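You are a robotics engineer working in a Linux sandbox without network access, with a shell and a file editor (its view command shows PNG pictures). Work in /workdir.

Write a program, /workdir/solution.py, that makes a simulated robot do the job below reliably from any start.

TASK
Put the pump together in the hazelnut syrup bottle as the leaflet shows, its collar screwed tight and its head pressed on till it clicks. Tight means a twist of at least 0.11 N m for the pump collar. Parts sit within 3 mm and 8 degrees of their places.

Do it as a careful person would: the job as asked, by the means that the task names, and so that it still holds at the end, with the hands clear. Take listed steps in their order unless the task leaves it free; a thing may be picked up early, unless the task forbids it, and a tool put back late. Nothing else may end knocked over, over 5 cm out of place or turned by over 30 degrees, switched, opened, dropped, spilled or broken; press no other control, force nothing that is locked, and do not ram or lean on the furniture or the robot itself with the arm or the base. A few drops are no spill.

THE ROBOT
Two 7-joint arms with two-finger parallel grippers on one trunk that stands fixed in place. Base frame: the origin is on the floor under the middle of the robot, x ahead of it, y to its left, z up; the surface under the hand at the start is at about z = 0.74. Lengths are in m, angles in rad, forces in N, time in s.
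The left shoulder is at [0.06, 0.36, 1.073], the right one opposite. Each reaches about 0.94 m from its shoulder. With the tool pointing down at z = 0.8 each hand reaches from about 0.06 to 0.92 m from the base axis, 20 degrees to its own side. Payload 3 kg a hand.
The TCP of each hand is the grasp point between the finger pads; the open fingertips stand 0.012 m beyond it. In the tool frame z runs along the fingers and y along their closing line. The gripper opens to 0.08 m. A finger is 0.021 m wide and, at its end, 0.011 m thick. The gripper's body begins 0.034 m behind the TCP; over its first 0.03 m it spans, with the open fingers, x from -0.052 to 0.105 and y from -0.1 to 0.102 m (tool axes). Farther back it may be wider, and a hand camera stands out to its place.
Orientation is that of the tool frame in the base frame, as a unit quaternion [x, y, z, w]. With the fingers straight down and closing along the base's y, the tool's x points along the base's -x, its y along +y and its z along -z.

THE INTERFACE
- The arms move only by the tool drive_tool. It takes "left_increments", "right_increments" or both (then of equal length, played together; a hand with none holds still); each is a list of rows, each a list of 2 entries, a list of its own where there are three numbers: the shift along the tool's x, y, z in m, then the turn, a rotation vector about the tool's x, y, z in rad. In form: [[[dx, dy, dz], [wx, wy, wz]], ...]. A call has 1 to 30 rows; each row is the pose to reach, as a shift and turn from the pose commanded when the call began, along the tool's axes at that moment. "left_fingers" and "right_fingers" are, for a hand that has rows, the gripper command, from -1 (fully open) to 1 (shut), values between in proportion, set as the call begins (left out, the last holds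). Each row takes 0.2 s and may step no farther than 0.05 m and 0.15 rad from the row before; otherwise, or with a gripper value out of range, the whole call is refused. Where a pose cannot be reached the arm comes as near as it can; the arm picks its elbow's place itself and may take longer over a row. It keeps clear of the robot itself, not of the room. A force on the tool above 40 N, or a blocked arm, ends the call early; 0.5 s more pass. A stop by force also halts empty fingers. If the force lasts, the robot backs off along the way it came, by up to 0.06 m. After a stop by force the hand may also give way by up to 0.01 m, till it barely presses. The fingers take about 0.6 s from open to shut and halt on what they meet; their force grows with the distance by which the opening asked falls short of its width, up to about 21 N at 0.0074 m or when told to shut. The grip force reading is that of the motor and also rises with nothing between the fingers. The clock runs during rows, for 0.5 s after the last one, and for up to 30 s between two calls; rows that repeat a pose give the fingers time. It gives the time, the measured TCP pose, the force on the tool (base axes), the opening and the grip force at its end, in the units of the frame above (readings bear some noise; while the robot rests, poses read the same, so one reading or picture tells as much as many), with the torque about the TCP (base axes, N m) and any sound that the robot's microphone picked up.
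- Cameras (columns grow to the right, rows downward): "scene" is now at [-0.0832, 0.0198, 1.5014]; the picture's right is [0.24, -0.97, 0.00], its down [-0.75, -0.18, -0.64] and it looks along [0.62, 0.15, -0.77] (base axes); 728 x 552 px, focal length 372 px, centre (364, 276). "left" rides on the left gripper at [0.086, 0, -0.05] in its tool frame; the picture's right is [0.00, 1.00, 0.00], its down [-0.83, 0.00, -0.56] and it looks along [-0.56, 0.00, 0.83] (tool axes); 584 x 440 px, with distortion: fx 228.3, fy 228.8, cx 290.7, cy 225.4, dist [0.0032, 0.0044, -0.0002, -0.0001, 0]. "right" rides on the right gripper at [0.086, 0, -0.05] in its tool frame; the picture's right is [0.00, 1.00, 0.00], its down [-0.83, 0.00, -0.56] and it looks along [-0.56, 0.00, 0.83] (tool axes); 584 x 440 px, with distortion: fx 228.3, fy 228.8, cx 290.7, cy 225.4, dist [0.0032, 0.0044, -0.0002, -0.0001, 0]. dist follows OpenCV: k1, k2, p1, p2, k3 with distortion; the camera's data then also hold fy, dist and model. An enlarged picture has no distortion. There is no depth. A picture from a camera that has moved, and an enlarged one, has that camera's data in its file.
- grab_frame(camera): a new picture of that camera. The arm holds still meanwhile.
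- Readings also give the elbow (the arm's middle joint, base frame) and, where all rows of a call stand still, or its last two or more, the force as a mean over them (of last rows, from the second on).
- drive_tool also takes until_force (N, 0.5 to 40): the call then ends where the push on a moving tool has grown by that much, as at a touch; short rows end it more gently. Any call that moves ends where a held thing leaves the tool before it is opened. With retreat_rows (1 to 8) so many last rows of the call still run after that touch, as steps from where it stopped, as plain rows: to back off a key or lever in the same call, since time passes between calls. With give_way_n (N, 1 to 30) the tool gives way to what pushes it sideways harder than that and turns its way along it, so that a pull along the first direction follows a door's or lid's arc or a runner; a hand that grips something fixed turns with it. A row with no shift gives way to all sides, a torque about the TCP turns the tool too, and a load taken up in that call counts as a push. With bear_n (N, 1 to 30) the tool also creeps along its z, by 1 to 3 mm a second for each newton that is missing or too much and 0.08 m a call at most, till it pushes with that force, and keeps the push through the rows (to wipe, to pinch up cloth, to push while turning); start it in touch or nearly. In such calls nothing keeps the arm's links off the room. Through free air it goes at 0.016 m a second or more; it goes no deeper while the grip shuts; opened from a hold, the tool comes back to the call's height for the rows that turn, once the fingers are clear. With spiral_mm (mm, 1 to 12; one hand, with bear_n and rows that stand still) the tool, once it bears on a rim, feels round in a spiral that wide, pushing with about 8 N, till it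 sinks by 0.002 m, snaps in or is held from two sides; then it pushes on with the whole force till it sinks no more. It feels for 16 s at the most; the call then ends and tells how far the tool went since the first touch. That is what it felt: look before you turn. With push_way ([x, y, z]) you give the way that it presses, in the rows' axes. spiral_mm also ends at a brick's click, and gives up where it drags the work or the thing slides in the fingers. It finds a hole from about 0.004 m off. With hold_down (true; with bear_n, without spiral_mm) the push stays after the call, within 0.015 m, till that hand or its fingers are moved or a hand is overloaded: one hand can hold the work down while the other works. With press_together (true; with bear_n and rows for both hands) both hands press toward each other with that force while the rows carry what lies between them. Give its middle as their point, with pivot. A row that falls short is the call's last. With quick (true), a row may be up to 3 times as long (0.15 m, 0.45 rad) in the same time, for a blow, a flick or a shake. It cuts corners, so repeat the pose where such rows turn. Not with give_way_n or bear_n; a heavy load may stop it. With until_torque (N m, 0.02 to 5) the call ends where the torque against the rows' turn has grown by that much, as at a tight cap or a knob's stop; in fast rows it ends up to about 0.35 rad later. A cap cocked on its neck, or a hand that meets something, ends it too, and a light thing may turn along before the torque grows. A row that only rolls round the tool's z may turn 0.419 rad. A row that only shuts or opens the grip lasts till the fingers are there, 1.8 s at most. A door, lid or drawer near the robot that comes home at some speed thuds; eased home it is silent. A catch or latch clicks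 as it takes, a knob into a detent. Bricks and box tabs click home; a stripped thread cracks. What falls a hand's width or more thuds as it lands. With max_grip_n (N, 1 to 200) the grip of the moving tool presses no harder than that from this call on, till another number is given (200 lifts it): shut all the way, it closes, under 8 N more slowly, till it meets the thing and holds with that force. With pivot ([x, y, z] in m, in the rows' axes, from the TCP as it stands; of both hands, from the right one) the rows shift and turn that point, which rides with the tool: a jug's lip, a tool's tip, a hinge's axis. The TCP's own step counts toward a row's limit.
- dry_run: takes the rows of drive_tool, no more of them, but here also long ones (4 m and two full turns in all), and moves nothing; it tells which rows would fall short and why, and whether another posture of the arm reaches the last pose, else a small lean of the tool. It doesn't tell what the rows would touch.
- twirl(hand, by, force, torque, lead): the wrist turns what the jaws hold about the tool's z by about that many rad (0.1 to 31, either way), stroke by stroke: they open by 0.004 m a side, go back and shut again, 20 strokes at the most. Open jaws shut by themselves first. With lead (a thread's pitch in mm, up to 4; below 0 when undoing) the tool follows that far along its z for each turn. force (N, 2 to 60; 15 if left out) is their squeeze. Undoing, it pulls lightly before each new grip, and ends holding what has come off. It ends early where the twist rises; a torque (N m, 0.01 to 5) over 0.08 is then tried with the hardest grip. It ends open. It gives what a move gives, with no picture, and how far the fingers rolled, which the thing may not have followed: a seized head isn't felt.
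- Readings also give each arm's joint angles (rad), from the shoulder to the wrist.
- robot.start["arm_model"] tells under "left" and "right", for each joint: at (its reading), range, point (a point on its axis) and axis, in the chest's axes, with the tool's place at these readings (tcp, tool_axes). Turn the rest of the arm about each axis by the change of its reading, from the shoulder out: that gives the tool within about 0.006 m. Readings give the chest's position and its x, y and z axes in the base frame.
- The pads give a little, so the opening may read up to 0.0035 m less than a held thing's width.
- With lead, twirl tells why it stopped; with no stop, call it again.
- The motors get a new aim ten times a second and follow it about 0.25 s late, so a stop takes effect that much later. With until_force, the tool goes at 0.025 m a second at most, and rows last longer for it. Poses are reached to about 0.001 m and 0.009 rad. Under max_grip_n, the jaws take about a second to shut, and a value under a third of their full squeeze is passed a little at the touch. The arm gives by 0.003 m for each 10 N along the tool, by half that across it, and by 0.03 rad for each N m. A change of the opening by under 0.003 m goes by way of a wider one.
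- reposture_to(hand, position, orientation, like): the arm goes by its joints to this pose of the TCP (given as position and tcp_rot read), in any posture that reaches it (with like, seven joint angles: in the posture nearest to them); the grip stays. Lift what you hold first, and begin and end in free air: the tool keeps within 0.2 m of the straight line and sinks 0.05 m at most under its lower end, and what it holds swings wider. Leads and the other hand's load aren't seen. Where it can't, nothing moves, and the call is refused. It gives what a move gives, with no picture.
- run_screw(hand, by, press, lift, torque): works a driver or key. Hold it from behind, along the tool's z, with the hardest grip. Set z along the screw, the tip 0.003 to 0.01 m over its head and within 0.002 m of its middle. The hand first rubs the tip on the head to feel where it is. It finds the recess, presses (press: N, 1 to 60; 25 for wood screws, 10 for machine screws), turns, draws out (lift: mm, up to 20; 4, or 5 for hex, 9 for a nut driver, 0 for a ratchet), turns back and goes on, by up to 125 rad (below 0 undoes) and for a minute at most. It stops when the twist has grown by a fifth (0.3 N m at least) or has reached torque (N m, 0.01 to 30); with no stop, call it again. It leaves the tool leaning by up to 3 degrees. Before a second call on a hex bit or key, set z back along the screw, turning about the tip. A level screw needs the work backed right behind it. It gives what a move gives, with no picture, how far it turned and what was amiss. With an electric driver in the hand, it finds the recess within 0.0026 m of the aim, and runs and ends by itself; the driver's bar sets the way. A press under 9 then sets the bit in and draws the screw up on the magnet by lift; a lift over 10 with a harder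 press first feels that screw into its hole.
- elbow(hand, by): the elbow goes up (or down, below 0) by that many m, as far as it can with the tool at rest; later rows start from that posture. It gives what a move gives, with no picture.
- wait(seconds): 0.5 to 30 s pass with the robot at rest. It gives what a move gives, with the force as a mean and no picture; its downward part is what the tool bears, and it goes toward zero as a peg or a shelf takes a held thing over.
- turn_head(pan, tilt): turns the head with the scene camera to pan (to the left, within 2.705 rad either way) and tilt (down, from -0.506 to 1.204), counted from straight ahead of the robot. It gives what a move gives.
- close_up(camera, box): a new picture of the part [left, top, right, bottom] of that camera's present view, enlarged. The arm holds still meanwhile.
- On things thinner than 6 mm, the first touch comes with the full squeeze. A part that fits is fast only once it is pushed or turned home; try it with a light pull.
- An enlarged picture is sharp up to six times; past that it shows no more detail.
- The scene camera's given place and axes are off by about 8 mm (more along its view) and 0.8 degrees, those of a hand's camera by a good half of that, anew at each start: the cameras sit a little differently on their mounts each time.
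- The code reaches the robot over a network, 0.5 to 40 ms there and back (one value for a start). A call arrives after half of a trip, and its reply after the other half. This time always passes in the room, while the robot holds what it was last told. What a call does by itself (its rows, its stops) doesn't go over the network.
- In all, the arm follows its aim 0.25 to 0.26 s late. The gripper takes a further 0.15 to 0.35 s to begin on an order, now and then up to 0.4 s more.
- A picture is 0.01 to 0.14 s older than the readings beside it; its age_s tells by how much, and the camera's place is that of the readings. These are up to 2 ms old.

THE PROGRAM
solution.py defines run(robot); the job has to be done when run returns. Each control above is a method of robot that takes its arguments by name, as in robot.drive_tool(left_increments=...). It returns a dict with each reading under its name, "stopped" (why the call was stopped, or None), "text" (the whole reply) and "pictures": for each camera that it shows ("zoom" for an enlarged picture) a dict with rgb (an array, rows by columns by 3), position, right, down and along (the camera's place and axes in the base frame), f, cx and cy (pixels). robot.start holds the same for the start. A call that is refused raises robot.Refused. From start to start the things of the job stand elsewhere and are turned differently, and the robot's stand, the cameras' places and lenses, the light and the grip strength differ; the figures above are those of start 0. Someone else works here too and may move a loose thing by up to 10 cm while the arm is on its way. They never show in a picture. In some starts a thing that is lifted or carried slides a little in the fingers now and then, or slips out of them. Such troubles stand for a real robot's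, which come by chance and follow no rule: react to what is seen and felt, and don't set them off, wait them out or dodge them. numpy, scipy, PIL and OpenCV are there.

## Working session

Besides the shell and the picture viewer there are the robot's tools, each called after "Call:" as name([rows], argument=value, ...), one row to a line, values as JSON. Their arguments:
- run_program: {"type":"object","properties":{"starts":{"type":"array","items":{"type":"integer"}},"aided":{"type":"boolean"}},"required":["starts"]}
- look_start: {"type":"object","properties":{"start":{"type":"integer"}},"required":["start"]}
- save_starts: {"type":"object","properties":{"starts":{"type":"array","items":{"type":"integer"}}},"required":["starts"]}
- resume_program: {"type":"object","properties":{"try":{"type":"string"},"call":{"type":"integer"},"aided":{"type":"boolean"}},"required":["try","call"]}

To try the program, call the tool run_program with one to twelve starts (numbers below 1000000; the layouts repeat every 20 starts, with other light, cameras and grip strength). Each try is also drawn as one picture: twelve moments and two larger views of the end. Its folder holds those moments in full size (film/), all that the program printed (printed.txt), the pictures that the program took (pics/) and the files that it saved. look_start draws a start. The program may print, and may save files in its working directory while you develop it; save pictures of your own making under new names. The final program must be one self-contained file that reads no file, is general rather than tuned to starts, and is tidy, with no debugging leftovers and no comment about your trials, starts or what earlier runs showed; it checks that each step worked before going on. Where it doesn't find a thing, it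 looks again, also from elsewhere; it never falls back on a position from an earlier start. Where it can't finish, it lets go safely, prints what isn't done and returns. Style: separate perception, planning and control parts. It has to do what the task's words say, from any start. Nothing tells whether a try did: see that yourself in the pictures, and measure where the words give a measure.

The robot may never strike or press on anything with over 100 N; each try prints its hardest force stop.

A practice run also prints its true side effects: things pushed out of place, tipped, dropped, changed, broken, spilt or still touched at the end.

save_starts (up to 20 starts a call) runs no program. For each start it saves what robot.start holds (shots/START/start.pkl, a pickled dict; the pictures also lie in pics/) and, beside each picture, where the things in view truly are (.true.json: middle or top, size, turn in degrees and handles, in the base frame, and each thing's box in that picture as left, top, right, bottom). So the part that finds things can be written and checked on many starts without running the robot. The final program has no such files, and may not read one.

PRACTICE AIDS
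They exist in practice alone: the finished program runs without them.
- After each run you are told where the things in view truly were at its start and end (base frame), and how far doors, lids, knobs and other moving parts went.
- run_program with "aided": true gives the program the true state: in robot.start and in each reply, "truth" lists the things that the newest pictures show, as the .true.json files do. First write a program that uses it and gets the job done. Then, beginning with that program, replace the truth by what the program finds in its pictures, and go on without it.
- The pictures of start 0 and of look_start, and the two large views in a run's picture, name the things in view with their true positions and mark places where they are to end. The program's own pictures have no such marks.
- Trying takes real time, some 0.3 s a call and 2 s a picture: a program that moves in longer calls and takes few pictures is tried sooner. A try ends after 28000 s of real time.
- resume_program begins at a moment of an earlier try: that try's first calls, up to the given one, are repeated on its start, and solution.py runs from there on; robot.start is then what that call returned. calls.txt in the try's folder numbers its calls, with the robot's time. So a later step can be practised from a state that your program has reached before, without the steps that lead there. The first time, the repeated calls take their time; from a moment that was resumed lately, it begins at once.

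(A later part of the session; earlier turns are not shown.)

```bash
cd /workdir && ls && wc -l src/* && cat build.sh && cat src/00_base* src/10_models*
```

```text
__pycache__
ba.py
build.sh
crowd.py
data
dbg.py
dev.py
drop.py
e1.py
e2.py
e3.py
e4.py
e5.py
e6.py
ed.py
exp.py
fails.sh
fing.py
kin.py
last.py
lay.py
lib.py
lk.py
mkdrop.sh
mont.py
mshift.py
mshift2.py
o1.txt
o2.txt
o48_1.txt
o48_2.txt
o48_3.txt
o48_4.txt
o_c.txt
o_h.txt
o_p.txt
o_s.txt
pics
pump.py
refuse.py
res.py
runs
shots
solution.py
src
src_bak1
src_bak2
src_bak3
start0
summ.py
t1.py
t10.py
t11.py
t12.py
t13.py
t14.py
t15.py
t16.py
t17.py
t18.py
t19.py
t2.py
t20.py
t21.py
t22.py
t23.py
t24.py
t25.py
t26.py
t27.py
t28.py
t29.py
t3.py
t30.py
t31.py
t32.py
t33.py
t34.py
t35.py
t36.py
t37.py
t38.py
t39.py
t4.py
t40.py
t41.py
t42.py
t43.py
t44.py
t45.py
t46.py
t47.py
t48.py
t49.py
t5.py
t50.py
t6.py
t7.py
t8.py
t9.py
tab.py
topple.py
vis.py
   105 src/00_base.py
   193 src/10_models.py
   257 src/20_view.py
   263 src/25_find.py
   229 src/27_scene.py
   373 src/30_plan.py
   146 src/35_choose.py
   209 src/40_control.py
   527 src/60_job.py
  2302 total
#!/bin/bash
cd /workdir; python3 - "$1" <<'P'
import re,sys,glob
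s='\n\n\n'.join(open(f).read().strip('\n') for f in sorted(glob.glob('src/*.py')))+'\n'
dev=s+'\nPARTS = (BARREL, SPRING, PLUNGER, COLLAR, HEAD)\n'
open('pump.py','w').write(dev)
if sys.argv[1]=='dbg': open('solution.py','w').write(dev+open('dbg.py').read())
if sys.argv[1]=='final': open('solution.py','w').write(re.sub(r'(?m)^ *print\("   .*\n','',s))
P
"""Puts the syrup pump together: barrel, spring, plunger, collar and head, in that order.

The file has these parts: geometry, models of the things, perception, planning, control, the job.
Lengths are in m and angles in rad, in the robot's base frame unless a name or comment says otherwise.
"""
import itertools
import math
from dataclasses import dataclass
from functools import cached_property, partial
from typing import NamedTuple

import cv2
import numpy as np
from scipy.optimize import least_squares
from scipy.spatial.transform import Rotation

MM = 1e-3
DEG = math.pi / 180
UP = np.array([0.0, 0.0, 1.0])
RING = np.array([(math.cos(angle), math.sin(angle), 0) for angle in np.arange(12) * math.tau / 12])


class Setback(Exception):
    """A step did not work out; the job looks again and has another go."""


# ======================================================================================
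# Geometry
# ======================================================================================

def unit(vectors):
    vectors = np.asarray(vectors, float)
    return vectors / np.maximum(np.linalg.norm(vectors, axis=-1, keepdims=True), 1e-12)


def length(vector):
    return float(np.linalg.norm(vector))


def wrap(angle):
    return (angle + math.pi) % math.tau - math.pi


def heading(vector):
    return math.atan2(vector[1], vector[0])


def turn(rotation_vector):
    return Rotation.from_rotvec(rotation_vector).as_matrix()


def turn_of(matrix):
    return Rotation.from_matrix(matrix).as_rotvec()


def about_y(angle):
    c, s = math.cos(angle), math.sin(angle)
    return np.array([[c, 0, s], [0, 1.0, 0], [-s, 0, c]])


def about_z(angle):
    c, s = math.cos(angle), math.sin(angle)
    return np.array([[c, -s, 0], [s, c, 0], [0, 0, 1.0]])


def lattice(*axes):
    """Every combination of the values given for each axis, one combination a row."""
    return np.stack(np.meshgrid(*map(np.atleast_1d, axes), indexing="ij"), -1).reshape(-1, len(axes)).astype(float)


def span(reach, step):
    """Values from -reach to reach that include zero."""
    count = math.ceil(reach / step - 1e-9)
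    return np.arange(-count, count + 1) * step


class Pose(NamedTuple):
    """A place p and a rotation matrix R; calling it carries points out of its own frame."""
    p: np.ndarray
    R: np.ndarray = np.eye(3)

    def __call__(self, points):
        return np.asarray(points) @ self.R.T + self.p

    def __matmul__(self, other):
        return Pose(self(other.p), self.R @ other.R)

    def local(self, points):
        return (np.asarray(points) - self.p) @ self.R

    def inverse(self):
        return Pose(-self.p @ self.R, self.R.T)

    def on_axis(self, height):
        return self.p + height * self.axis

    @property
    def axis(self):
        return self.R[:, 2]

    @property
    def tilt(self):
        return math.acos(np.clip(self.R[2, 2], -1, 1))


# ======================================================================================
# Models of the things
# ======================================================================================

class Shape:
    """A solid of revolution about z with inner rims, and a bent round wire. Measures are given in mm."""

    def __init__(self, profile=(), rims=(), wire=(), wire_radius=0.0):
        self.profile = np.reshape(profile, (-1, 2)) * MM
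        self.rims = np.reshape(rims, (-1, 2)) * MM
        self.wire_radius = wire_radius * MM
        self.wire = np.reshape(wire, (-1, 3)) * MM
        if len(self.wire):
            run = np.r_[0, np.cumsum(np.linalg.norm(np.diff(self.wire, axis=0), axis=1))]
            marks = np.arange(0, run[-1], max(0.9 * MM, self.wire_radius / 3))
            self.wire = np.column_stack([np.interp(marks, run, column) for column in self.wire.T])

    @cached_property
    def skin(self):
        """Points spread over the surface."""
        points = [RING * radius + z * UP for a, b in zip(self.profile, self.profile[1:])
                  for radius, z in np.linspace(a, b, 2 + int(length(b - a) / (10 * MM)))]
        points += [self.wire[::6] + self.wire_radius * side for side in np.vstack([np.eye(3), -np.eye(3)])]
        return np.vstack(points)

    @cached_property
    def core(self):
        """Points well inside the body, to sample its colour at."""
        if not len(self.profile):
            return self.wire[::5]
        heights = np.linspace(self.profile[0, 1], self.profile[-1, 1], 12)[1:-1]
        sides = np.array([[0.6, 0, 0], [-0.6, 0, 0], [0, 0.6, 0], [0, -0.6, 0]])
        return np.vstack([sides * self.radius_at(z) + z * UP for z in heights] + [self.wire[::2]])

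    @cached_property
    def middle(self):
        """The middle of the bulk."""
        if not len(self.profile) or not self.wire_radius and len(self.wire):
            return (self.wire.min(0) + self.wire.max(0)) / 2
        heights = np.linspace(self.profile[0, 1], self.profile[-1, 1], 100)
        return UP * np.average(heights, weights=self.radius_at(heights) ** 2)

    @cached_property
    def height(self):
        return float(self.skin[:, 2].max())

    def radius_at(self, z):
        heights = self.profile[:, 1] + np.arange(len(self.profile)) * 1e-9
        return np.interp(z, heights, self.profile[:, 0], left=0, right=0)

    def hides(self, points, eye):
        """Which of the points this shape hides from the eye, both given in the shape's frame."""
        rays = unit(eye - points)
        hidden = np.zeros(len(points), bool)
        if len(self.profile):
            size = 0.7 * self.height + self.profile[:, 0].max()
            nearest = np.maximum(((self.height / 2 * UP - points) * rays).sum(1) - size, 0)
            steps = nearest[:, None] + np.r_[np.geomspace(0.8 * MM, 8 * MM, 7), np.linspace(10 * MM, 2 * size, 30)]
            probes = points[:, None] + rays[:, None] * steps[..., None]
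            radius = np.minimum(self.radius_at(probes[..., 2] - 0.1 * MM), self.radius_at(probes[..., 2] + 0.1 * MM))
            hidden |= (np.hypot(probes[..., 0], probes[..., 1]) < radius - 0.15 * MM).any(1)
        if self.wire_radius:
            ahead = rays @ self.wire.T - (rays * points).sum(1)[:, None]
            squared = (self.wire ** 2).sum(1) - 2 * points @ self.wire.T + (points ** 2).sum(1)[:, None]
            hidden |= ((ahead > self.wire_radius) & (squared - ahead ** 2 < (0.93 * self.wire_radius) ** 2)).any(1)
        return hidden

    def contour(self, eye, step):
        """The edges seen from the eye, as points about a step apart and their tangents."""
        pieces = list(self._solid_edges(eye, step)) if len(self.profile) else []
        if len(self.wire):
            stride = max(1, round(step / length(self.wire[1] - self.wire[0])))
            line, along = self.wire[::stride], unit(np.gradient(self.wire, axis=0))[::stride]
            across = unit(np.cross(along, eye - line)) * self.wire_radius
            pieces += [(line + across, along), (line - across, along)]
        points, tangents = (np.vstack(column) for column in zip(*pieces))
        seen = ~self.hides(points, eye)
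        return points[seen], tangents[seen]

    def _solid_edges(self, eye, step):
        outline = np.vstack([[0, self.profile[0, 1]], self.profile, [0, self.profile[-1, 1]]])
        sides = np.diff(outline, axis=0)
        normals = unit(sides[:, ::-1] * [1, -1])
        distance, bearing = max(math.hypot(eye[0], eye[1]), 1e-6), heading(eye)

        def circle(radius, z):
            angles = np.linspace(0, math.tau, max(12, int(math.tau * radius / step)), endpoint=False)
            c, s = np.cos(angles + bearing), np.sin(angles + bearing)
            return angles, np.column_stack([radius * c, radius * s, z + 0 * c]), np.column_stack([-s, c, 0 * c])

        for (radius, z), before, after in zip(self.profile, normals, normals[1:]):
            if before[0] * after[1] - before[1] * after[0] > 0:
                angles, points, tangents = circle(radius, z)
                faces = [n[0] * (distance * np.cos(angles) - radius) + n[1] * (eye[2] - z) > 0 for n in (before, after)]
                yield points[faces[0] != faces[1]], tangents[faces[0] != faces[1]]
        for radius, z in self.rims:
            yield circle(radius, z)[1:]
        for start, side, normal in zip(outline, sides, normals):
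            count = min(int(length(side) / step), 30)
            if count == 0 or abs(normal[0]) < 0.05:
                continue
            cosine = (start[0] - normal[1] / normal[0] * (eye[2] - start[1])) / distance
            line = start + side * ((np.arange(count) + 0.5) / count)[:, None]
            for angle in (bearing + math.acos(cosine), bearing - math.acos(cosine)) if abs(cosine) < 1 else ():
                plane = np.array([[math.cos(angle), math.sin(angle), 0], UP])
                yield line @ plane, np.tile(unit(side) @ plane, (count, 1))


def coil(radius, wire, height, turns, closed):
    """The middle line of a spring whose first and last turns lie closed."""
    laps = np.linspace(0, turns, round(turns * 36) + 1)
    low, high, rise = wire / 2, height - wire / 2, wire * closed
    z = np.interp(laps, [0, closed, turns - closed, turns], [low, low + rise, high - rise, high])
    return np.column_stack([radius * np.cos(math.tau * laps), radius * np.sin(math.tau * laps), z])


def frame_wire(corners):
    return np.array([*corners, corners[0]], float)


class Grip(NamedTuple):
    """The fingers stay above (way 1) or below (way -1) this height on a part, and find it this wide there."""
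    limit: float
    width: float
    way: int = 1


def tilted(tilt, dip=0.0):
    """The rotation of a thing that is tilted about its x axis, which sinks by the dip; both in degrees."""
    return about_y(dip * DEG) @ turn([tilt * DEG, 0, 0])


@dataclass(frozen=True, eq=False)
class Thing:
    """Something to find, with the rotations at which it can rest."""
    name: str
    shape: Shape
    tone: str
    rests: tuple = (tilted(0),)


@dataclass(frozen=True, eq=False, kw_only=True)
class Part(Thing):
    """A part of the pump. Its foot ends at the seat; the fingers stay over the rim; both count from the table."""
    seat: float
    rim: float
    from_top: Grip
    from_side: Grip = None
    from_foot: Grip = None


TABLE = 0.74
STAND_HEIGHT = 0.012
STAND_PEGS = ((0.050, 0.006, 0.026), (0.102, 0.0125, 0.020), (0.154, 0.006, 0.022))  # Place, radius and height.
NECK_HEIGHT, NECK_WIDTH = 0.141, 0.029
PLACE_TOLERANCE, ANGLE_TOLERANCE = 0.003, 8 * DEG
THREAD_PITCH = 0.003
THREAD_DEPTH = 0.009
SWAY_RADIUS = 0.035  # The pump rocks about the collar's bore, this far below the head's middle.
LABEL_RADIUS, LABEL_HEIGHTS, LABEL_HALF_ANGLE = 0.0297, (0.027, 0.077), 71.5 * DEG

LEAFLET = Thing("leaflet", Shape(wire=frame_wire(
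    [(0, -210, 0), (0, 210, 0), (153, 210, 265), (153, -210, 265)])), "pale")
STAND = Thing("drying stand", Shape([(9, 12), (9, 67)], wire=frame_wire(
    [(-27, -36, 12), (183, -36, 12), (183, 36, 12), (-27, 36, 12)])), "pale")
BOTTLE = Thing("bottle", Shape(
    [(26.85, 0), (29.5, 3.1), (29.5, 101), (27.3, 111.3), (17, 124), (14.3, 128.5), (13.95, 128.5), (13.95, 145.5)],
    rims=[(12.2, 145.5)]), "amber")

BARREL = Part("barrel", Shape(
    [(2.95, 0), (2.95, 80.2), (3.55, 80.2), (10.5, 89.35), (10.5, 135.85), (13.4, 135.85), (13.4, 137.7),
     (10.5, 137.7), (10.5, 147)], rims=[(9.25, 147)]), "ivory", rests=(tilted(0), tilted(86.5)),
    seat=0.0105, rim=0.146, from_top=Grip(0.1377, 0.021), from_side=Grip(0.108, 0.021))
SPRING = Part("spring", Shape(
    wire=coil(6.75, 1.4, 36.1, 11, 0.8), wire_radius=0.7), "wiry", rests=(tilted(0), tilted(90)),
    seat=0.103, rim=0.1575, from_top=Grip(0.0205, 0.0149), from_side=Grip(0.0185, 0.0149))
PLUNGER = Part("plunger", Shape(
    [(6.65, 0), (7.8, 1.15), (7.8, 13.8), (7, 14), (4.9, 14), (4.9, 52.3), (3.65, 54)]), "blue",
    rests=(tilted(0), tilted(94.3)),
    seat=0.139, rim=0.1575, from_top=Grip(0.034, 0.0098), from_side=Grip(0.028, 0.0098))
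COLLAR = Part("collar", Shape(
    [(18.4, 0), (18.4, 18), (15.9, 20), (14.6, 20), (14.6, 31.1), (13, 33.3)],
    rims=[(5.7, 33.3), (15.3, 0)]), "dark", rests=(tilted(0), tilted(180), tilted(90), tilted(105.5)),
    seat=0.131, rim=0.146,
    from_top=Grip(0.020, 0.0292), from_side=Grip(0.020, 0.0292), from_foot=Grip(0.013, 0.0368, -1))
HEAD = Part("head", Shape(
    [(8.5, 0), (8.5, 11.7), (13.4, 11.7), (15, 13.3), (15, 23), (12.8, 25.5)], rims=[(5.2, 0)],
    wire=[(14, 0, 18.8), (44, 0, 18.5), (48.3, 0, 16), (51.1, 0, 9)], wire_radius=3.8), "dark",
    rests=(tilted(0), tilted(0, 11), tilted(180), tilted(90, 12.7), tilted(-90, 12.7), tilted(63.5, 10.5),
           tilted(-63.5, 10.5)),
    seat=0.180, rim=0.164,
    from_top=Grip(0.009, 0.030), from_side=Grip(0.0117, 0.017, -1), from_foot=Grip(0.0117, 0.017, -1))
```

```bash
cd /workdir && cat src/30_plan*
```

```text
# ======================================================================================
# Planning: stances, the arms' reach, obstacles, routes and grasps
# ======================================================================================

DOWN = np.diag([-1.0, 1.0, -1.0])
TIP_CORNERS = lattice([-0.0105, 0.0105], 0, FINGERTIP)
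PAD_CORNERS = lattice([-0.0105, 0.0105], 0, [FINGERTIP, -0.008])
PLANNING_MARGIN, DRIVING_MARGIN = 0.13, 0.05  # How far the joints keep from their limits.
FULL_OPENING = 0.08
HOVER = 0.04


class Stance(NamedTuple):
    """Where the TCP is and how the hand is turned.

    At zero angles the fingers point down and the camera is on the robot's side; a lean above zero lowers the camera.
    """
    p: np.ndarray
    yaw: float = 0.0
    lean: float = 0.0
    roll: float = 0.0

    @property
    def tool(self):
        return Pose(self.p, about_z(self.yaw) @ about_y(-self.lean) @ DOWN @ about_z(self.roll))

    def at(self, p):
        return self._replace(p=np.asarray(p, float))

    def raised(self, height):
        return self.at(self.p + height * UP)

    def matching(self, tool):
        """The stance with this roll, and angles near these, that gives the tool's pose."""
        rotation = tool.R @ about_z(-self.roll) @ DOWN
        yaw = self.yaw + wrap(heading(rotation[:, 1]) - math.pi / 2 - self.yaw)
        forward = about_z(-yaw) @ rotation[:, 0]
        return Stance(tool.p, yaw, self.lean + wrap(math.atan2(forward[2], forward[0]) - self.lean), self.roll)

    def towards(self, goal, step, angle):
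        """Evenly spaced stances up to the goal, no farther apart than the step and the angle."""
        start, change = np.r_[self.p, self[1:]], np.r_[goal.p, goal[1:]] - np.r_[self.p, self[1:]]
        count = max(1, math.ceil(max(length(change[:3]) / step,
                                     math.hypot(change[4], abs(change[3]) + abs(change[5])) / angle)))
        return [Stance(row[:3], *row[3:]) for row in start + change * np.arange(1, count + 1)[:, None] / count]


def box_surface(x, y, z, step):
    axes = [np.linspace(low, high, 2 + int((high - low) / step)) for low, high in (x, y, z)]
    points = lattice(*axes)
    return points[((points == points.min(0)) | (points == points.max(0))).any(1)]


def with_radius(points, radius):
    return np.column_stack([points, np.full(len(points), radius)])


# Cuts through a finger: the place along the tool's z, the half width and the thickness.
FINGER_CUTS = MM * np.array([(12, 10.5, 12), (6, 10.5, 14.3), (0, 10.5, 14.3), (-6, 10.5, 16), (-13, 11, 20),
                             (-20, 11, 24), (-28, 11.5, 27)])
FINGER = np.vstack([lattice(np.linspace(-wide, wide, 5), np.linspace(0, thick, 4), z)
                    for z, wide, thick in FINGER_CUTS])
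HAND_BODY = np.vstack([
    with_radius(box_surface((-0.044, 0.044), (-0.094, 0.094), (-0.1, -0.042), 0.011), 0.0115),
    with_radius(box_surface((0.05, 0.103), (-0.016, 0.016), (-0.085, -0.038), 0.009), 0.007),
    with_radius(lattice(0, 0, [-0.13, -0.17, -0.21, -0.25]), 0.06),
    with_radius(lattice(0, [-0.065, 0.065], -0.125), 0.04)])
# Balls by their distance from the wrist toward the other arm and toward the elbow, and their radius.
FOREARM = MM * np.array([(0, 0, 58), (30, 0, 58), (60, 0, 58), (92, 0, 58), (75, 60, 52), (60, 120, 52), (40, 180, 60),
                         (0, 250, 65)])


def hand_balls(opening):
    """The hand as balls in the tool's frame, rows of x, y, z and a radius that includes the margin to keep."""
    finger = FINGER + [0, opening / 2, 0]
    return np.vstack([with_radius(np.vstack([finger, finger * [1, -1, 1]]), 0.001), HAND_BODY])


class Block(NamedTuple):
    """An obstacle: a box with the given half sizes, grown sideways by the radius."""
    pose: Pose
    half: np.ndarray
    radius: float = 0.0

    @classmethod
    def between(cls, low, high, frame=Pose(np.zeros(3)), radius=0.0):
        return cls(frame @ Pose(np.add(low, high) / 2), np.subtract(high, low) / 2, radius)

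    def distance(self, points):
        x, y, z = (np.abs(self.pose.local(points)) - self.half).T
        flat = np.hypot(np.maximum(x, 0), np.maximum(y, 0)) + np.minimum(np.maximum(x, y), 0) - self.radius
        return np.hypot(np.maximum(flat, 0), np.maximum(z, 0)) + np.minimum(np.maximum(flat, z), 0)


def blocks_of(thing, pose):
    shape = thing.shape
    if thing is LEAFLET:
        return [Block.between((0, -0.215, 0), (0.2, 0.215, 0.31), pose @ Pose(np.zeros(3), about_y(30 * DEG)))]
    blocks = [Block.between((0, 0, low[1]), (0, 0, high[1]), pose, max(low[0], high[0]))
              for low, high in zip(shape.profile, shape.profile[1:]) if high[1] - low[1] > MM]
    if len(shape.wire):
        blocks += [Block.between(piece.min(0) - shape.wire_radius, piece.max(0) + shape.wire_radius, pose)
                   for piece in np.array_split(shape.wire, 3 if thing is HEAD else 1)]
    if thing is STAND:
        blocks += [Block.between((x, 0, 0), (x, 0, height), pose, radius) for x, radius, height in STAND_PEGS]
    return blocks


ROBOT_BLOCKS = [Block.between((0.06, y, 0), (0.06, y, 1.15), radius=0.1) for y in (-0.36, 0.36)]
NEIGHBOURS_TALL = [Block.between((0.3, 0.52, 0), (1.2, 1.2, 0.98)), Block.between((0.7, 0.42, 0), (1.2, 1.2, 1.02)),
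                   Block.between((0.7, -1.2, 0), (1.2, -0.48, 1.02))]
NEIGHBOURS_LOW = [Block.between((0.3, 0.39, 0), (1.2, 1.2, 0.775)), Block.between((0.3, -1.2, 0), (1.2, -0.46, 0.83))]


class Room:
    """The obstacles, made from the known things and the neighbours' workplaces on either side."""

    def __init__(self, known, wary=True):
        self.blocks = [block for thing, pose in known.items() for block in blocks_of(thing, pose)]
        self.blocks += ROBOT_BLOCKS + NEIGHBOURS_TALL + (NEIGHBOURS_LOW if wary else [])
        tops = [pose(thing.shape.skin)[:, 2].max() for thing, pose in known.items() if thing is not LEAFLET]
        self.ceiling = max([TABLE + 0.16, *tops]) + 0.02

    def clearance(self, balls, enough=0.015):
        """The least gap between the balls and the obstacles, up to what counts as enough."""
        points, radii = balls[:, :3], balls[:, 3]
        if (points[:, 2] - radii).min() < TABLE:
            return -1.0
        middle = (points.min(0) + points.max(0)) / 2
        extent = (np.linalg.norm(points - middle, axis=1) + radii).max()
        near = [block for block in self.blocks if block.distance(middle[None])[0] < extent + enough]
        return min([enough] + [(block.distance(points) - radii).min() for block in near])

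    def hand_clearance(self, stance, opening):
        balls = hand_balls(opening)
        return self.clearance(np.column_stack([stance.tool(balls[:, :3]), balls[:, 3]]))

    def route(self, start, goal, load, extra=0.0):
        """Corners of a way up over all loose things, across and down; the load is points in the tool's frame."""
        balls = np.vstack([hand_balls(FULL_OPENING), with_radius(load, 0)])
        depth = max((balls[:, 3] - balls[:, :3] @ stance.tool.R[2]).max()
                    for stance in [start] + start.towards(goal, 1, 0.3))
        safe = self.ceiling + depth + extra
        return [start.raised(max(0, safe - start.p[2])), goal.raised(max(0, safe - goal.p[2])), goal]


class Arm:
    """An arm's kinematics. Like the robot, it follows the tool with the least motion of its joints."""

    def __init__(self, model, chest):
        self.readings, self.limits = np.array(model["at"]), np.array(model["range"])
        self.limits[3, 0] = 0.55  # The elbow stays bent.
        self.points, self.axes = chest(model["point"]), unit(model["axis"]) @ chest.R.T
        self.tool = chest @ Pose(np.array(model["tcp"]), np.array(model["tool_axes"]).T)
        self.skews = np.array([np.cross(np.eye(3), axis) for axis in self.axes])
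        self.inward = -np.sign(model["point"][0][1])

    def forward(self, joints):
        """The tool's pose, and a point on and the direction of each joint's axis."""
        angles = (joints - self.readings)[:, None, None]
        turns = np.eye(3) + np.sin(angles) * self.skews + (1 - np.cos(angles)) * self.skews @ self.skews
        rotation, shift, points, axes = np.eye(3), np.zeros(3), np.empty((7, 3)), np.empty((7, 3))
        for k in range(7):
            points[k], axes[k] = rotation @ self.points[k] + shift, rotation @ self.axes[k]
            rotation = rotation @ turns[k]
            shift = points[k] - rotation @ self.points[k]
        return Pose(shift, rotation) @ self.tool, points, axes

    def solve(self, joints, goal):
        """The joints that reach the goal from these, or None where they fall short."""
        for _ in range(6):
            tool, points, axes = self.forward(joints)
            miss = np.r_[goal.p - tool.p, 0.3 * turn_of(goal.R @ tool.R.T)]
            if length(miss) < 1.5 * MM:
                return joints
            slope = np.vstack([np.cross(axes, tool.p - points).T, 0.3 * axes.T])
            joints = joints + slope.T @ np.linalg.solve(slope @ slope.T + 1e-4 * np.eye(6), miss)
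        return None

    def play(self, joints):
        """How far each joint is from its nearer limit."""
        return np.minimum(joints - self.limits[:, 0], self.limits[:, 1] - joints)

    def forearm(self, joints):
        """The forearm as balls of x, y, z and a radius."""
        tool, points, axes = self.forward(joints)
        inward, back = self.inward * axes[5], -self.inward * axes[4]
        neck = (points[5] + tool.on_axis(tool.local(points[5])[2])) / 2
        return np.vstack([with_radius(points[5] + FOREARM[:, :2] @ [inward, back], FOREARM[:, 2]), [*neck, 0.055]])

    def follow(self, joints, corners, room, opening, margin):
        """The joints at the end of a way through the corners, or None if it is out of reach or blocked.

        A joint keeps the margin from its limits, unless it begins nearer to one and comes no closer.
        """
        way = [stance for a, b in zip(corners, corners[1:]) for stance in a.towards(b, 0.05, 0.25)]
        postures, least = [], np.minimum(margin, self.play(joints) - 0.02)
        for stance in way:
            joints = self.solve(joints, stance.tool)
            if joints is None or (self.play(joints) < least).any():
                return None
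            postures.append(joints)
        for stance, posture in zip(way[::-1], postures[::-1]):
            if room.clearance(self.forearm(posture)) < 0:
                return None
            if length((stance.p - corners[0].p)[:2]) > 0.01 and room.hand_clearance(stance, opening) < 0:
                return None
        return joints


class Grasp(NamedTuple):
    """A way to grip a part: the stance, the opening on the way there, the part's width there and its pose in the tool.

    The margin is how far the fingers stay short of the grip's limit; a grasp without one only serves to move the part.
    """
    stance: Stance
    opening: float
    width: float
    hold: Pose
    margin: float = 0.0

    @property
    def makeshift(self):
        return self.margin is None


def grip_on(part, pose):
    return part.from_side if is_lying(pose) else part.from_top if pose.axis[2] > 0 else part.from_foot


def tip_room(stance, part, pose):
    """How far the fingertips may still sink toward what the part rests on."""
    return stance.tool(TIP_CORNERS)[:, 2].min() - max(TABLE, pose(part.shape.skin)[:, 2].min()) - 1.5 * MM


def grasp_at(part, pose, yaw, lean, spare=0.016, margin=0.8 * MM):
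    """The grasp of the resting part at these angles, its fingers opened by the spare beyond the part's width."""
    grip = grip_on(part, pose)
    limit, outward = pose.on_axis(grip.limit), grip.way * pose.axis
    stance = Stance(limit, yaw, lean)
    for _ in range(3):
        stance = stance.at(stance.p + outward * (((limit - stance.tool(PAD_CORNERS)) @ outward).max() + margin))
        stance = stance.raised(max(0, -tip_room(stance, part, pose)))
    return Grasp(stance, grip.width + spare, grip.width, stance.tool.inverse() @ pose, margin)


def end_for_end(part, pose):
    return pose @ Pose(part.shape.height * UP, np.diag([1.0, -1.0, -1.0]))


def grasps(part, pose, room, thorough):
    """Yields each free grasp of the resting part with its cost; a thorough search tries more and steeper ones."""
    if grip_on(part, pose) is None:
        return
    leans = span(40 * DEG, 10 * DEG) if thorough else span(30 * DEG, 15 * DEG)
    step = (7.5 if thorough else 15) * DEG
    poses = [pose, end_for_end(part, pose)] if part is SPRING and is_lying(pose) else [pose]
    if is_lying(pose):
        yaws, leans = heading(pose.axis) + np.array([0, math.pi]), leans * 2 / 3
    elif part is HEAD and pose.axis[2] > 0:
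        yaws = heading(pose.R[:, 0]) + np.add.outer([0, math.pi], span(30 * DEG, step)).ravel()
    else:
        yaws = span(math.pi, step)[1:]
    for each, yaw, lean in itertools.product(poses, yaws, leans):
        for margin, spare in itertools.product((0.8 * MM, 5 * MM)[:1 + thorough], (0.016, 0.009)):
            grasp = grasp_at(part, each, wrap(yaw), lean, spare, margin)
            gap = room.hand_clearance(grasp.stance, grasp.opening)
            if gap > 0:
                yield 4 * abs(lean) + 150 * max(0, 0.009 - gap) + 60 * (0.016 - spare) + 100 * margin, grasp
            if gap > 0.003 or gap < -0.008:
                break


def makeshift_grasps(part, pose, room):
    """Yields each free way to grip a lying part or the standing head askew or off its grip, with its cost."""
    if is_lying(pose):
        heights = np.linspace(0.009, part.shape.height - 0.009, int(part.shape.height / 0.011))
    else:
        heights = [part.shape.middle[2]] * (part is HEAD)
    skin, yaws = pose(part.shape.skin), wrap(heading(pose.R[:, 0]) + span(math.pi, 15 * DEG)[1:])
    for height, yaw, lean in itertools.product(heights, yaws, span(40 * DEG, 20 * DEG)):
        x, y, _ = Stance(pose.on_axis(height), yaw, lean).tool.local(skin).T
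        y = y[np.abs(x) < 0.016]
        middle, width = pose.on_axis(height) + about_z(yaw)[:, 1] * (y.min() + y.max()) / 2, float(np.ptp(y))
        for rise in (0, 0.004, 0.008) if width < FULL_OPENING - 0.009 else ():
            stance, opening = Stance(middle + rise * UP, yaw, lean), min(width + 0.011, FULL_OPENING)
            stance = stance.raised(max(0, -tip_room(stance, part, pose)))
            gap = room.hand_clearance(stance, opening)
            if gap > 0:
                cost = 2 * abs(lean) + 60 * width + 15 * abs(height - part.shape.middle[2])
                cost += 100 * rise + 400 * max(0, 0.005 - gap)
                yield cost, Grasp(stance, opening, width, stance.tool.inverse() @ pose, None)
            if gap > 0.003 or gap < -0.009:
                break


def regrasp(part, pose, grasp):
    """The same kind of grasp for the part's newly measured pose."""
    before = grasp.stance.tool @ grasp.hold
    if grasp.makeshift:
        shift = (pose(part.shape.middle) - before(part.shape.middle)) * [1, 1, 0]
        return grasp._replace(stance=grasp.stance.at(grasp.stance.p + shift))
    if before.axis @ pose.axis < 0:
        pose = end_for_end(part, pose)
    column = 2 if is_lying(pose) else 0
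    turned = wrap(heading(pose.R[:, column]) - heading(before.R[:, column])) if column or part is HEAD else 0
    return grasp_at(part, pose, grasp.stance.yaw + turned, grasp.stance.lean, grasp.opening - grasp.width, grasp.margin)


def centred(hold):
    """The hold once the flat pads have pushed the part's axis into the plane between them, unless on its ends."""
    if abs(hold.axis[1]) > 0.8:
        return hold
    swing = turn(unit(np.cross(hold.axis, hold.axis * [1, 0, 1])) * math.asin(abs(hold.axis[1])))
    return Pose(swing @ hold.p * [1, 0, 1], swing @ hold.R)


def backed(stance, distance):
    return stance.at(stance.p - distance * stance.tool.axis)


def takings(part, pose, yaw):
    """The grasps, best first, of a hand at about that yaw on the top of a part that is held out level."""
    level = Stance(pose.on_axis(part.from_top.limit + FINGERTIP + 0.005),
                   yaw + wrap(heading(pose.axis) - yaw), -math.acos(pose.axis[2]))
    spout = heading(level.tool.R.T @ pose.R[:, 0])
    rolls = wrap(np.add.outer([0, math.pi], span(20 * DEG, 10 * DEG)).ravel() + spout) if part is HEAD else [0.0]
    stances = [level._replace(roll=roll) for roll in sorted(rolls, key=lambda r: abs(r) + 2 * abs(math.sin(r - spout)))]
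    return [Grasp(stance, part.from_top.width + 0.02, part.from_top.width, stance.tool.inverse() @ pose)
            for stance in stances]


def upright_lean(hold):
    """The lean of the hand at which the held part stands upright."""
    return math.atan2(-hold.axis[0], -hold.axis[2])


def carrying(hold, yaw, foot):
    """The stance at this yaw that holds the part upright with its foot at that place."""
    stance = Stance(np.zeros(3), yaw, upright_lean(hold))
    return stance.at(foot - stance.tool(hold.p))


def spout_yaw(hold, spout):
    """The hand's yaw at which the upright head's spout has that heading."""
    return wrap(spout - heading(carrying(hold, 0, np.zeros(3)).tool.R @ hold.R[:, 0]))


def release_height(part, hold):
    """The height of the part's foot when it is let go: at its seat, unless the fingers would meet the rim first."""
    pads = carrying(hold, 0, np.zeros(3)).tool(PAD_CORNERS)[:, 2].min()
    return TABLE + max(part.seat + (THREAD_DEPTH if part is COLLAR else 0), part.rim + 1.2 * MM - pads)


def placings(hold, foot, near, spout=None):
    """Stances that hold the part upright on the foot, those near the given yaw first."""
    yaws = span(300 * DEG, 20 * DEG) if spout is None else spout_yaw(hold, spout) + span(math.tau, math.tau)
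    return [carrying(hold, yaw, foot) for yaw in sorted(yaws, key=lambda yaw: abs(yaw - near))]


def righting(aside, seat, yaw):
    """The stances at this yaw that grip the head where it leans so far aside, and that hold it upright on the seat."""
    goal, forward = grasp_at(HEAD, Pose(seat), yaw, 0).stance, about_z(yaw)[:, 0]
    return Stance(goal.p + (aside @ forward) * forward, yaw, -(aside @ forward) / SWAY_RADIUS), goal


def free_spots(room):
    """Places on the table to set a part down on, the roomiest first."""
    spots = lattice(np.arange(0.42, 0.62, 0.04), span(0.16, 0.04), TABLE)
    gaps = [room.clearance(with_radius(spot + np.outer([0.005, 0.05, 0.1], UP), 0), 0.11) for spot in spots]
    return spots[np.argsort(np.abs(spots[:, 1]) / 10 - np.array(gaps))][:8]
```

```bash
cd /workdir && cat src/35_choose*
```

```text
# ======================================================================================
# Planning: which hand does what
# ======================================================================================

TURNING_COST, RELAY_COST = 1.5, 5.0
BOTTLE_LEEWAY = 0.04  # How far from its place the bottle may be stood.


def upside_down(hold):
    return hold.axis[2] > 0.7


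class Planner:
    """Chooses hands, grasps and stances for the scene as it is known. It remembers the grasps that it gave out."""

    def __init__(self, scene, hands):
        self.scene, self.hands = scene, hands
        self.tried = []

    def grasp(self, part, worker, spout):
        """The hand and grasp that get the resting part to its place at least cost, and the room planned in; or None."""
        least, best, detours = math.inf, None, {}
        pose, searches = self.scene.poses[part], [partial(grasps, thorough=False), partial(grasps, thorough=True)]
        for effort, search in enumerate([*searches, makeshift_grasps]):
            room = self.scene.room(wary=not effort, without=[part])
            options = self._options(part, search(part, pose, room), worker)
            for cost, hand, grasp in sorted(options, key=lambda option: option[0]):
                kind = (hand, round(upright_lean(grasp.hold), 1), part is HEAD and round(spout_yaw(grasp.hold, 0), 1))
                cost += effort
                if cost + detours.get(kind, 0) >= least or not hand.can_reach(grasp.stance, room, grasp.opening):
                    continue
                if kind not in detours:
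                    detours[kind] = RELAY_COST if grasp.makeshift else self._detour(hand, part, grasp.hold, spout)
                if cost + detours[kind] < least:
                    least, best = cost + detours[kind], (hand, grasp, room)
            if least < (math.inf if effort else 4):
                break
        if best:
            self.tried.append((best[0], best[1].stance))
        return best

    def viewpoints(self, part):
        """A hand and two stances within its reach that show the resting part from different sides; or None."""
        scene, room = self.scene, self.scene.room()
        above = np.r_[scene.poses[part](part.shape.middle)[:2], room.ceiling + 0.04]
        around = [Stance(above - 0.1 * about_z(yaw)[:, 0], yaw) for yaw in span(150 * DEG, 30 * DEG)]
        for hand in sorted(self.hands, key=lambda hand: -hand.sign * above[1]):
            stances = [stance for stance in around if scene.hidden_share(part, stance.tool(hand.mount.p)) < 0.2
                       and hand.can_reach(stance, room, FULL_OPENING)]
            pairs = [(a, b) for a, b in itertools.combinations(stances, 2) if 80 * DEG < b.yaw - a.yaw < 190 * DEG]
            if pairs:
                return hand, min(pairs, key=lambda pair: pair[0].yaw ** 2 + pair[1].yaw ** 2)
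        return None

    def obstacles(self, part):
        """The movable things that keep the hands from the part, the nearest first."""
        scene, pose = self.scene, self.scene.poses[part]
        loose = [thing for thing in scene.poses if thing not in (part, LEAFLET, STAND, *scene.fitted)]
        loose.sort(key=lambda thing: scene.distance(part, scene.poses[thing](thing.shape.middle)))
        for thing in loose:
            room = scene.room(wary=False, without=[part, thing] + scene.fitted * (thing is BOTTLE))
            options = itertools.chain(grasps(part, pose, room, True), makeshift_grasps(part, pose, room))
            if any(hand.can_reach(grasp.stance, room, grasp.opening)
                   for _, hand, grasp in self._options(part, options, self.hands[0])):
                yield thing

    def bottle_move(self, part, shifted):
        """A hand, its stance on the bottle's neck and a shift away from the part, given the shifts so far; or None."""
        scene, bottle = self.scene, self.scene.poses[BOTTLE]
        around, room = scene.room(without=[BOTTLE, *scene.fitted]), scene.room()
        shifts = [shift for shift in BOTTLE_LEEWAY * RING - shifted
                  if around.clearance(with_radius(bottle(BOTTLE.shape.skin) + shift + MM * UP, 0)) > 0.005]
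        shift = max(shifts, key=lambda shift: scene.distance(part, bottle.p + shift), default=np.zeros(3))
        if scene.distance(part, bottle.p + shift) < scene.distance(part, bottle.p) + 0.01:
            return None
        height = COLLAR.seat + COLLAR.from_top.limit + FINGERTIP + MM if COLLAR in scene.fitted else NECK_HEIGHT
        for lean, yaw, hand in itertools.product((0, -75 * DEG), sorted(span(math.pi, 30 * DEG), key=abs), self.hands):
            stance = Stance(bottle.p + height * UP, yaw, lean)
            if all(hand.can_reach(stance.at(stance.p + way), place, NECK_WIDTH + 0.02)
                   for way, place in ((0, room), (shift, around))):
                return hand, stance, shift
        return None

    def _options(self, part, candidates, worker):
        """Yields the candidate grasps for each hand and winding of its wrist, with what speaks against them added."""
        pose, bottle = self.scene.poses[part], self.scene.poses[BOTTLE]
        core = bottle.local(pose(part.shape.core))
        for (cost, grasp), hand in itertools.product(candidates, self.hands):
            eye = (grasp.stance.raised(HOVER).tool @ hand.mount).p
            cost += 3 * BOTTLE.shape.hides(core, bottle.local(eye)).mean() + 0.3 * (hand is not worker)
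            cost -= 1.5 * hand.sign * (pose.p[1] + bottle.p[1])
            cost += 2 * sum(other is hand and length(stance.p - grasp.stance.p) < 0.02
                            and length(stance.tool.R - grasp.stance.tool.R) < 0.5 for other, stance in self.tried)
            for yaw in grasp.stance.yaw + span(math.tau, math.tau):
                if -4.6 < yaw * hand.sign < 2.0:
                    yield cost + 0.25 * abs(yaw), hand, grasp._replace(stance=grasp.stance._replace(yaw=yaw))

    def _detour(self, hand, part, hold, spout):
        """The cost of the extra steps that it takes to get the part from this hold to its place."""
        if upside_down(hold):
            return 0.0 if self.meeting(hand, part, hold) else math.inf
        if part is HEAD and self.delivery(hand, part, hold, spout):
            return 0.0
        return TURNING_COST * (part is HEAD) if self.delivery(hand, part, hold) else RELAY_COST

    def delivery(self, hand, part, hold, spout=None):
        """A stance within reach that holds the part over the bottle, with the spout at that heading if one is given."""
        if part is HEAD and release_height(part, hold) > TABLE + part.seat:
            return None
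        room = self.scene.room()
        options = placings(hold, self.scene.mouth + 0.002 * UP, hand.stance.yaw * (hand.part is part), spout)
        direct = (stance for stance in options if hand.part is part and hand.way_to(stance, room, 0.04))
        roundabout = (stance for stance in options if hand.can_reach(stance, room, 0.04, hold(part.shape.skin)))
        return next(itertools.chain(direct, roundabout), None)

    def meeting(self, giver, part, hold):
        """The stance in which the giver offers the part's top, and the grasp of the other hand that faces it."""
        taker, room = self.hands[giver is self.hands[0]], self.scene.room()
        offer = Stance(np.array([0.45, 0.01 * giver.sign, 1.12]), math.pi / 2 * giver.sign,
                       wrap(upright_lean(hold) + math.pi / 2))
        if giver.can_reach(offer, room, 0.04):
            for grasp in takings(part, offer.tool @ hold, -offer.yaw):
                if all(taker.can_reach(backed(grasp.stance, way), room, grasp.opening) for way in (0.14, 0)):
                    return offer, grasp
        return None

    def outlook(self, hand, height):
        """A stance within reach that points down over the bottle at that height, turned as little as may be."""
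        room, place = self.scene.room(), np.r_[self.scene.mouth[:2], height]
        options = [Stance(place, hand.stance.yaw + turned) for turned in sorted(span(math.pi, 30 * DEG), key=abs)]
        return next((stance for stance in options if hand.way_to(stance, room, hand.width)), Stance(place))

    def landing(self, hand):
        """A stance within reach that holds the hand's part just over a free spot, the way it would rest there."""
        room, lean = self.scene.room(), (upright_lean(hand.hold) + math.pi / 4) % (math.pi / 2) - math.pi / 4
        if abs(hand.hold.axis[1]) > 0.8:
            lean = hand.stance.lean
        for spot, turned in itertools.product(free_spots(room), sorted(span(math.pi, 30 * DEG), key=abs)):
            stance = Stance(np.zeros(3), hand.stance.yaw + turned, lean)
            load = stance.tool(hand.load)
            stance = stance.at(spot + 0.01 * UP - np.r_[load[:, :2].mean(0), load[:, 2].min()])
            if hand.way_to(stance, room, hand.width + 0.014):
                return stance
        raise Setback(f"there is no place to set the {hand.part.name} down")
```

```bash
cd /workdir && cat src/40_control*
```

```text
# ======================================================================================
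# Control: the hands and their cameras
# ======================================================================================

FAST, GENTLE, CREEP = 0.035, 0.012, 0.003
PAD_SLACK = 0.004
CALIBRATION_BOXES = {0.04: ([100, 265, 332, 440], [252, 265, 484, 440]),
                     FULL_OPENING: ([60, 265, 292, 440], [292, 265, 524, 440])}


class Hand:
    """One arm with its gripper and camera. It keeps its stance, and the part that it holds with that part's hold."""

    def __init__(self, robot, side, readings):
        self.robot, self.side, self.readings = robot, side, readings
        self.sign = 1 if side == "left" else -1
        chest = Pose(np.array(readings["chest position"]), np.array(readings["chest axes"]).T)
        self.arm = Arm(readings["arm_model"][side], chest)
        self.stance = Stance(np.zeros(3)).matching(self.tool)
        self.lookout = Stance(np.array([0.35, 0.17 * self.sign, 1.09]))
        self.rest = Stance(np.array([0.36, 0.55 * self.sign, 1.15]))
        self.ready_joints = self.joints
        self.part = self.hold = None
        self.lens = robot.start["pictures"][side]
        self.mount = self.stated_mount = self.tool.inverse() @ stated_pose(self.lens)

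    def read(self, name):
        return np.array(self.readings[f"{self.side}_{name}"], float)

    @property
    def tool(self):
        return Pose(self.read("position"), Rotation.from_quat(self.read("tcp_rot")).as_matrix())

    @property
    def joints(self):
        return self.read("joint angles")

    @property
    def width(self):
        return float(self.read("width"))

    @property
    def foot(self):
        return self.tool(self.hold.p)

    @property
    def load(self):
        return self.hold(self.part.shape.skin) if self.part else np.zeros((0, 3))

    def spare_turn(self, way):
        """How far the wrist of the hand pointing down can still turn counterclockwise (1) or clockwise (-1)."""
        way *= self.sign
        return way * (self.arm.limits[6, int(way > 0)] - self.joints[6]) - 0.3

    def drive(self, rows, opening=None, near=None, **options):
        """Plays rows of shift and turn; tells whether the call ran to its end."""
        options[f"{self.side}_increments"] = [[list(map(float, half)) for half in row] for row in rows]
        if opening is not None:
            options[f"{self.side}_fingers"] = 1 - 2 * min(opening, FULL_OPENING) / FULL_OPENING
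        self.readings.update(self.robot.drive_tool(**options))
        tool = self.tool
        nearest = min(near or [self.stance], key=lambda s: length(s.p - tool.p) + length(s.tool.R - tool.R))
        self.stance = nearest.matching(tool)
        return not self.readings["stopped"]

    def stay(self, rows=1, **options):
        return self.drive(np.zeros((rows, 2, 3)), **options)

    def move(self, *corners, step=FAST, **options):
        """Goes straight from corner to corner; tells whether it was not stopped on the way."""
        way = []
        for corner in corners:
            leg = (way[-1] if way else self.stance).towards(corner, step, 0.12)
            way += way[-1:] * (len(leg) > 1) + leg
        askew = turn_of(self.stance.tool.R.T @ self.tool.R)
        count = int(length(askew) / 0.03) * (length(askew) > 0.03)
        if count:
            self.drive([((0, 0, 0), -askew * (k + 1) / count) for k in range(min(count, 30))])
        for first in range(0, len(way), 22):
            tool, batch = self.tool, way[first:first + 22]
            rows = [(tool.local(stance.p), turn_of(tool.R.T @ stance.tool.R)) for stance in batch]
            if not self.drive(rows, near=batch, **options):
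                return False
        return True

    def go(self, *corners, step=FAST, **options):
        """A move through free air, which has to arrive."""
        if not self.move(*corners, step=step, **options):
            raise Setback(f"the {self.side} hand was stopped: {self.readings['stopped']}")
        if length(self.tool.p - corners[-1].p) > 0.008:
            raise Setback(f"the {self.side} hand fell short")

    def settle(self, goal):
        """Goes to the goal and corrects what is left of the arm's error."""
        for _ in range(4):
            self.go(goal, step=GENTLE)
            if length(self.tool.p - goal.p) < 0.4 * MM:
                break

    def way_to(self, goal, room, opening, start=None, joints=None, load=None, margin=PLANNING_MARGIN):
        """The corners of a free way to the goal and the joints there, or None."""
        start, joints = start or self.stance, self.joints if joints is None else joints
        for extra in (0, 0.08):
            corners = room.route(start, goal, self.load if load is None else load, extra)
            end = self.arm.follow(joints, [start] + corners, room, opening, margin)
            if end is not None:
                return corners, end
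        return None

    def can_reach(self, goal, room, opening, load=None):
        """Whether there is a free way to the goal from the ready posture."""
        return self.way_to(goal, room, opening, self.lookout, self.ready_joints, load) is not None

    def travel(self, goal, room, then=None):
        """Goes over the loose things to the goal, in a posture that also lets it go on to the grasp, if one is given.

        Where there is no direct way, it goes by way of the ready posture.
        """
        for last in (False, True):
            corners, joints = self.way_to(goal, room, self.width, margin=DRIVING_MARGIN) or (None, None)
            if corners and then:
                joints = self.arm.follow(joints, [goal, then.stance], room, then.opening, DRIVING_MARGIN)
            if joints is not None:
                return self.go(*corners)
            if not last:
                self.straighten(room)
        raise Setback(f"the {self.side} hand has no way to its goal")

    def straighten(self, room):
        """Rises and takes the ready posture; where the robot finds no way for that, it is led to the lookout first."""
        above, *onward = room.route(self.stance, self.lookout, self.load, 0.13)
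        self.move(above)
        try:
            self.take_ready_posture()
        except self.robot.Refused:
            self.move(*onward)
            self.take_ready_posture()

    def take_ready_posture(self):
        orientation = Rotation.from_matrix(self.lookout.tool.R).as_quat()
        self.readings.update(self.robot.reposture_to(hand=self.side, position=self.lookout.p.tolist(),
                                                     orientation=orientation.tolist(), like=self.ready_joints.tolist()))
        self.stance = self.lookout.matching(self.tool)

    def set_opening(self, opening):
        """Opens or shuts the fingers and waits till they rest."""
        self.stay(opening=opening)
        for _ in range(3):
            before = self.width
            self.stay()
            if abs(self.width - before) < 0.3 * MM:
                break

    def grip(self, width, slack=PAD_SLACK):
        """Shuts the fingers; tells whether something that wide, or narrower by up to the slack, is between them."""
        self.set_opening(0)
        return -slack < self.width - width < 0.003

    def still_holds(self):
        self.stay(3)
        return self.width > 0.003

    def let_go(self, spare=0.014):
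        self.part = self.hold = None
        self.set_opening(self.width + spare)

    def bear(self, push, rows=8):
        """Changes to pushing with that force along the tool, giving way to whatever pushes back sideways."""
        self.stay(rows, bear_n=push, give_way_n=1)

    def roll(self, angle, step, **options):
        """Turns about the tool's own axis, clockwise from above; gives how far it came, and whether all the way."""
        count = int(np.clip(abs(angle) / step + 1e-6, 1, 30))
        step, start = math.copysign(step, angle), self.stance
        way = [start._replace(yaw=start.yaw - step * k) for k in range(count + 1)]
        arrived = self.drive([((0, 0, 0), (0, 0, step * k)) for k in range(1, count + 1)], near=way, **options)
        return start.yaw - self.stance.yaw, arrived

    def view(self, picture, whole=None):
        tool = stated_pose(picture) @ self.stated_mount.inverse()
        return View(picture, tool, self.mount, self.width + (MM if self.part else 0), whole)

    def whole_view(self):
        return self.view(self.robot.grab_frame(camera=self.side)["pictures"][self.side])

    def close_view(self, points, margin, whole=None):
        """An enlarged picture of the points, with so much room round them."""
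        lens = View(self.lens, self.tool, self.mount, self.width)
        pixels = np.clip(lens.project(points), 0, lens.size)
        needed = np.ptp(pixels, axis=0) + 2 * margin * lens.scale(np.mean(points, 0))
        half = lens.size / 2 * np.clip((needed / lens.size).max(), 1 / 6, 0.95)
        centre = np.clip((pixels.min(0) + pixels.max(0)) / 2, half, lens.size - half)
        box = np.rint(np.r_[centre - half, centre + half]).astype(int).tolist()
        return self.view(self.robot.close_up(camera=self.side, box=box)["pictures"]["zoom"], whole)

    def calibrate(self):
        """Finds the camera's true mount from the own fingers; tells whether that worked."""
        shots = []
        for opening, boxes in CALIBRATION_BOXES.items():
            self.set_opening(opening)
            shots += [(self.robot.close_up(camera=self.side, box=box)["pictures"]["zoom"], opening) for box in boxes]
        whole = self.robot.grab_frame(camera=self.side)["pictures"][self.side]
        mount, _ = refine_mount([(whole, FULL_OPENING)], rough_mount(whole, self.mount, FULL_OPENING), (5, 4))
        mount, share = refine_mount(shots, mount, (6, 4, 4))
        if share > 0.55:
            self.mount = mount
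        return share > 0.55
```

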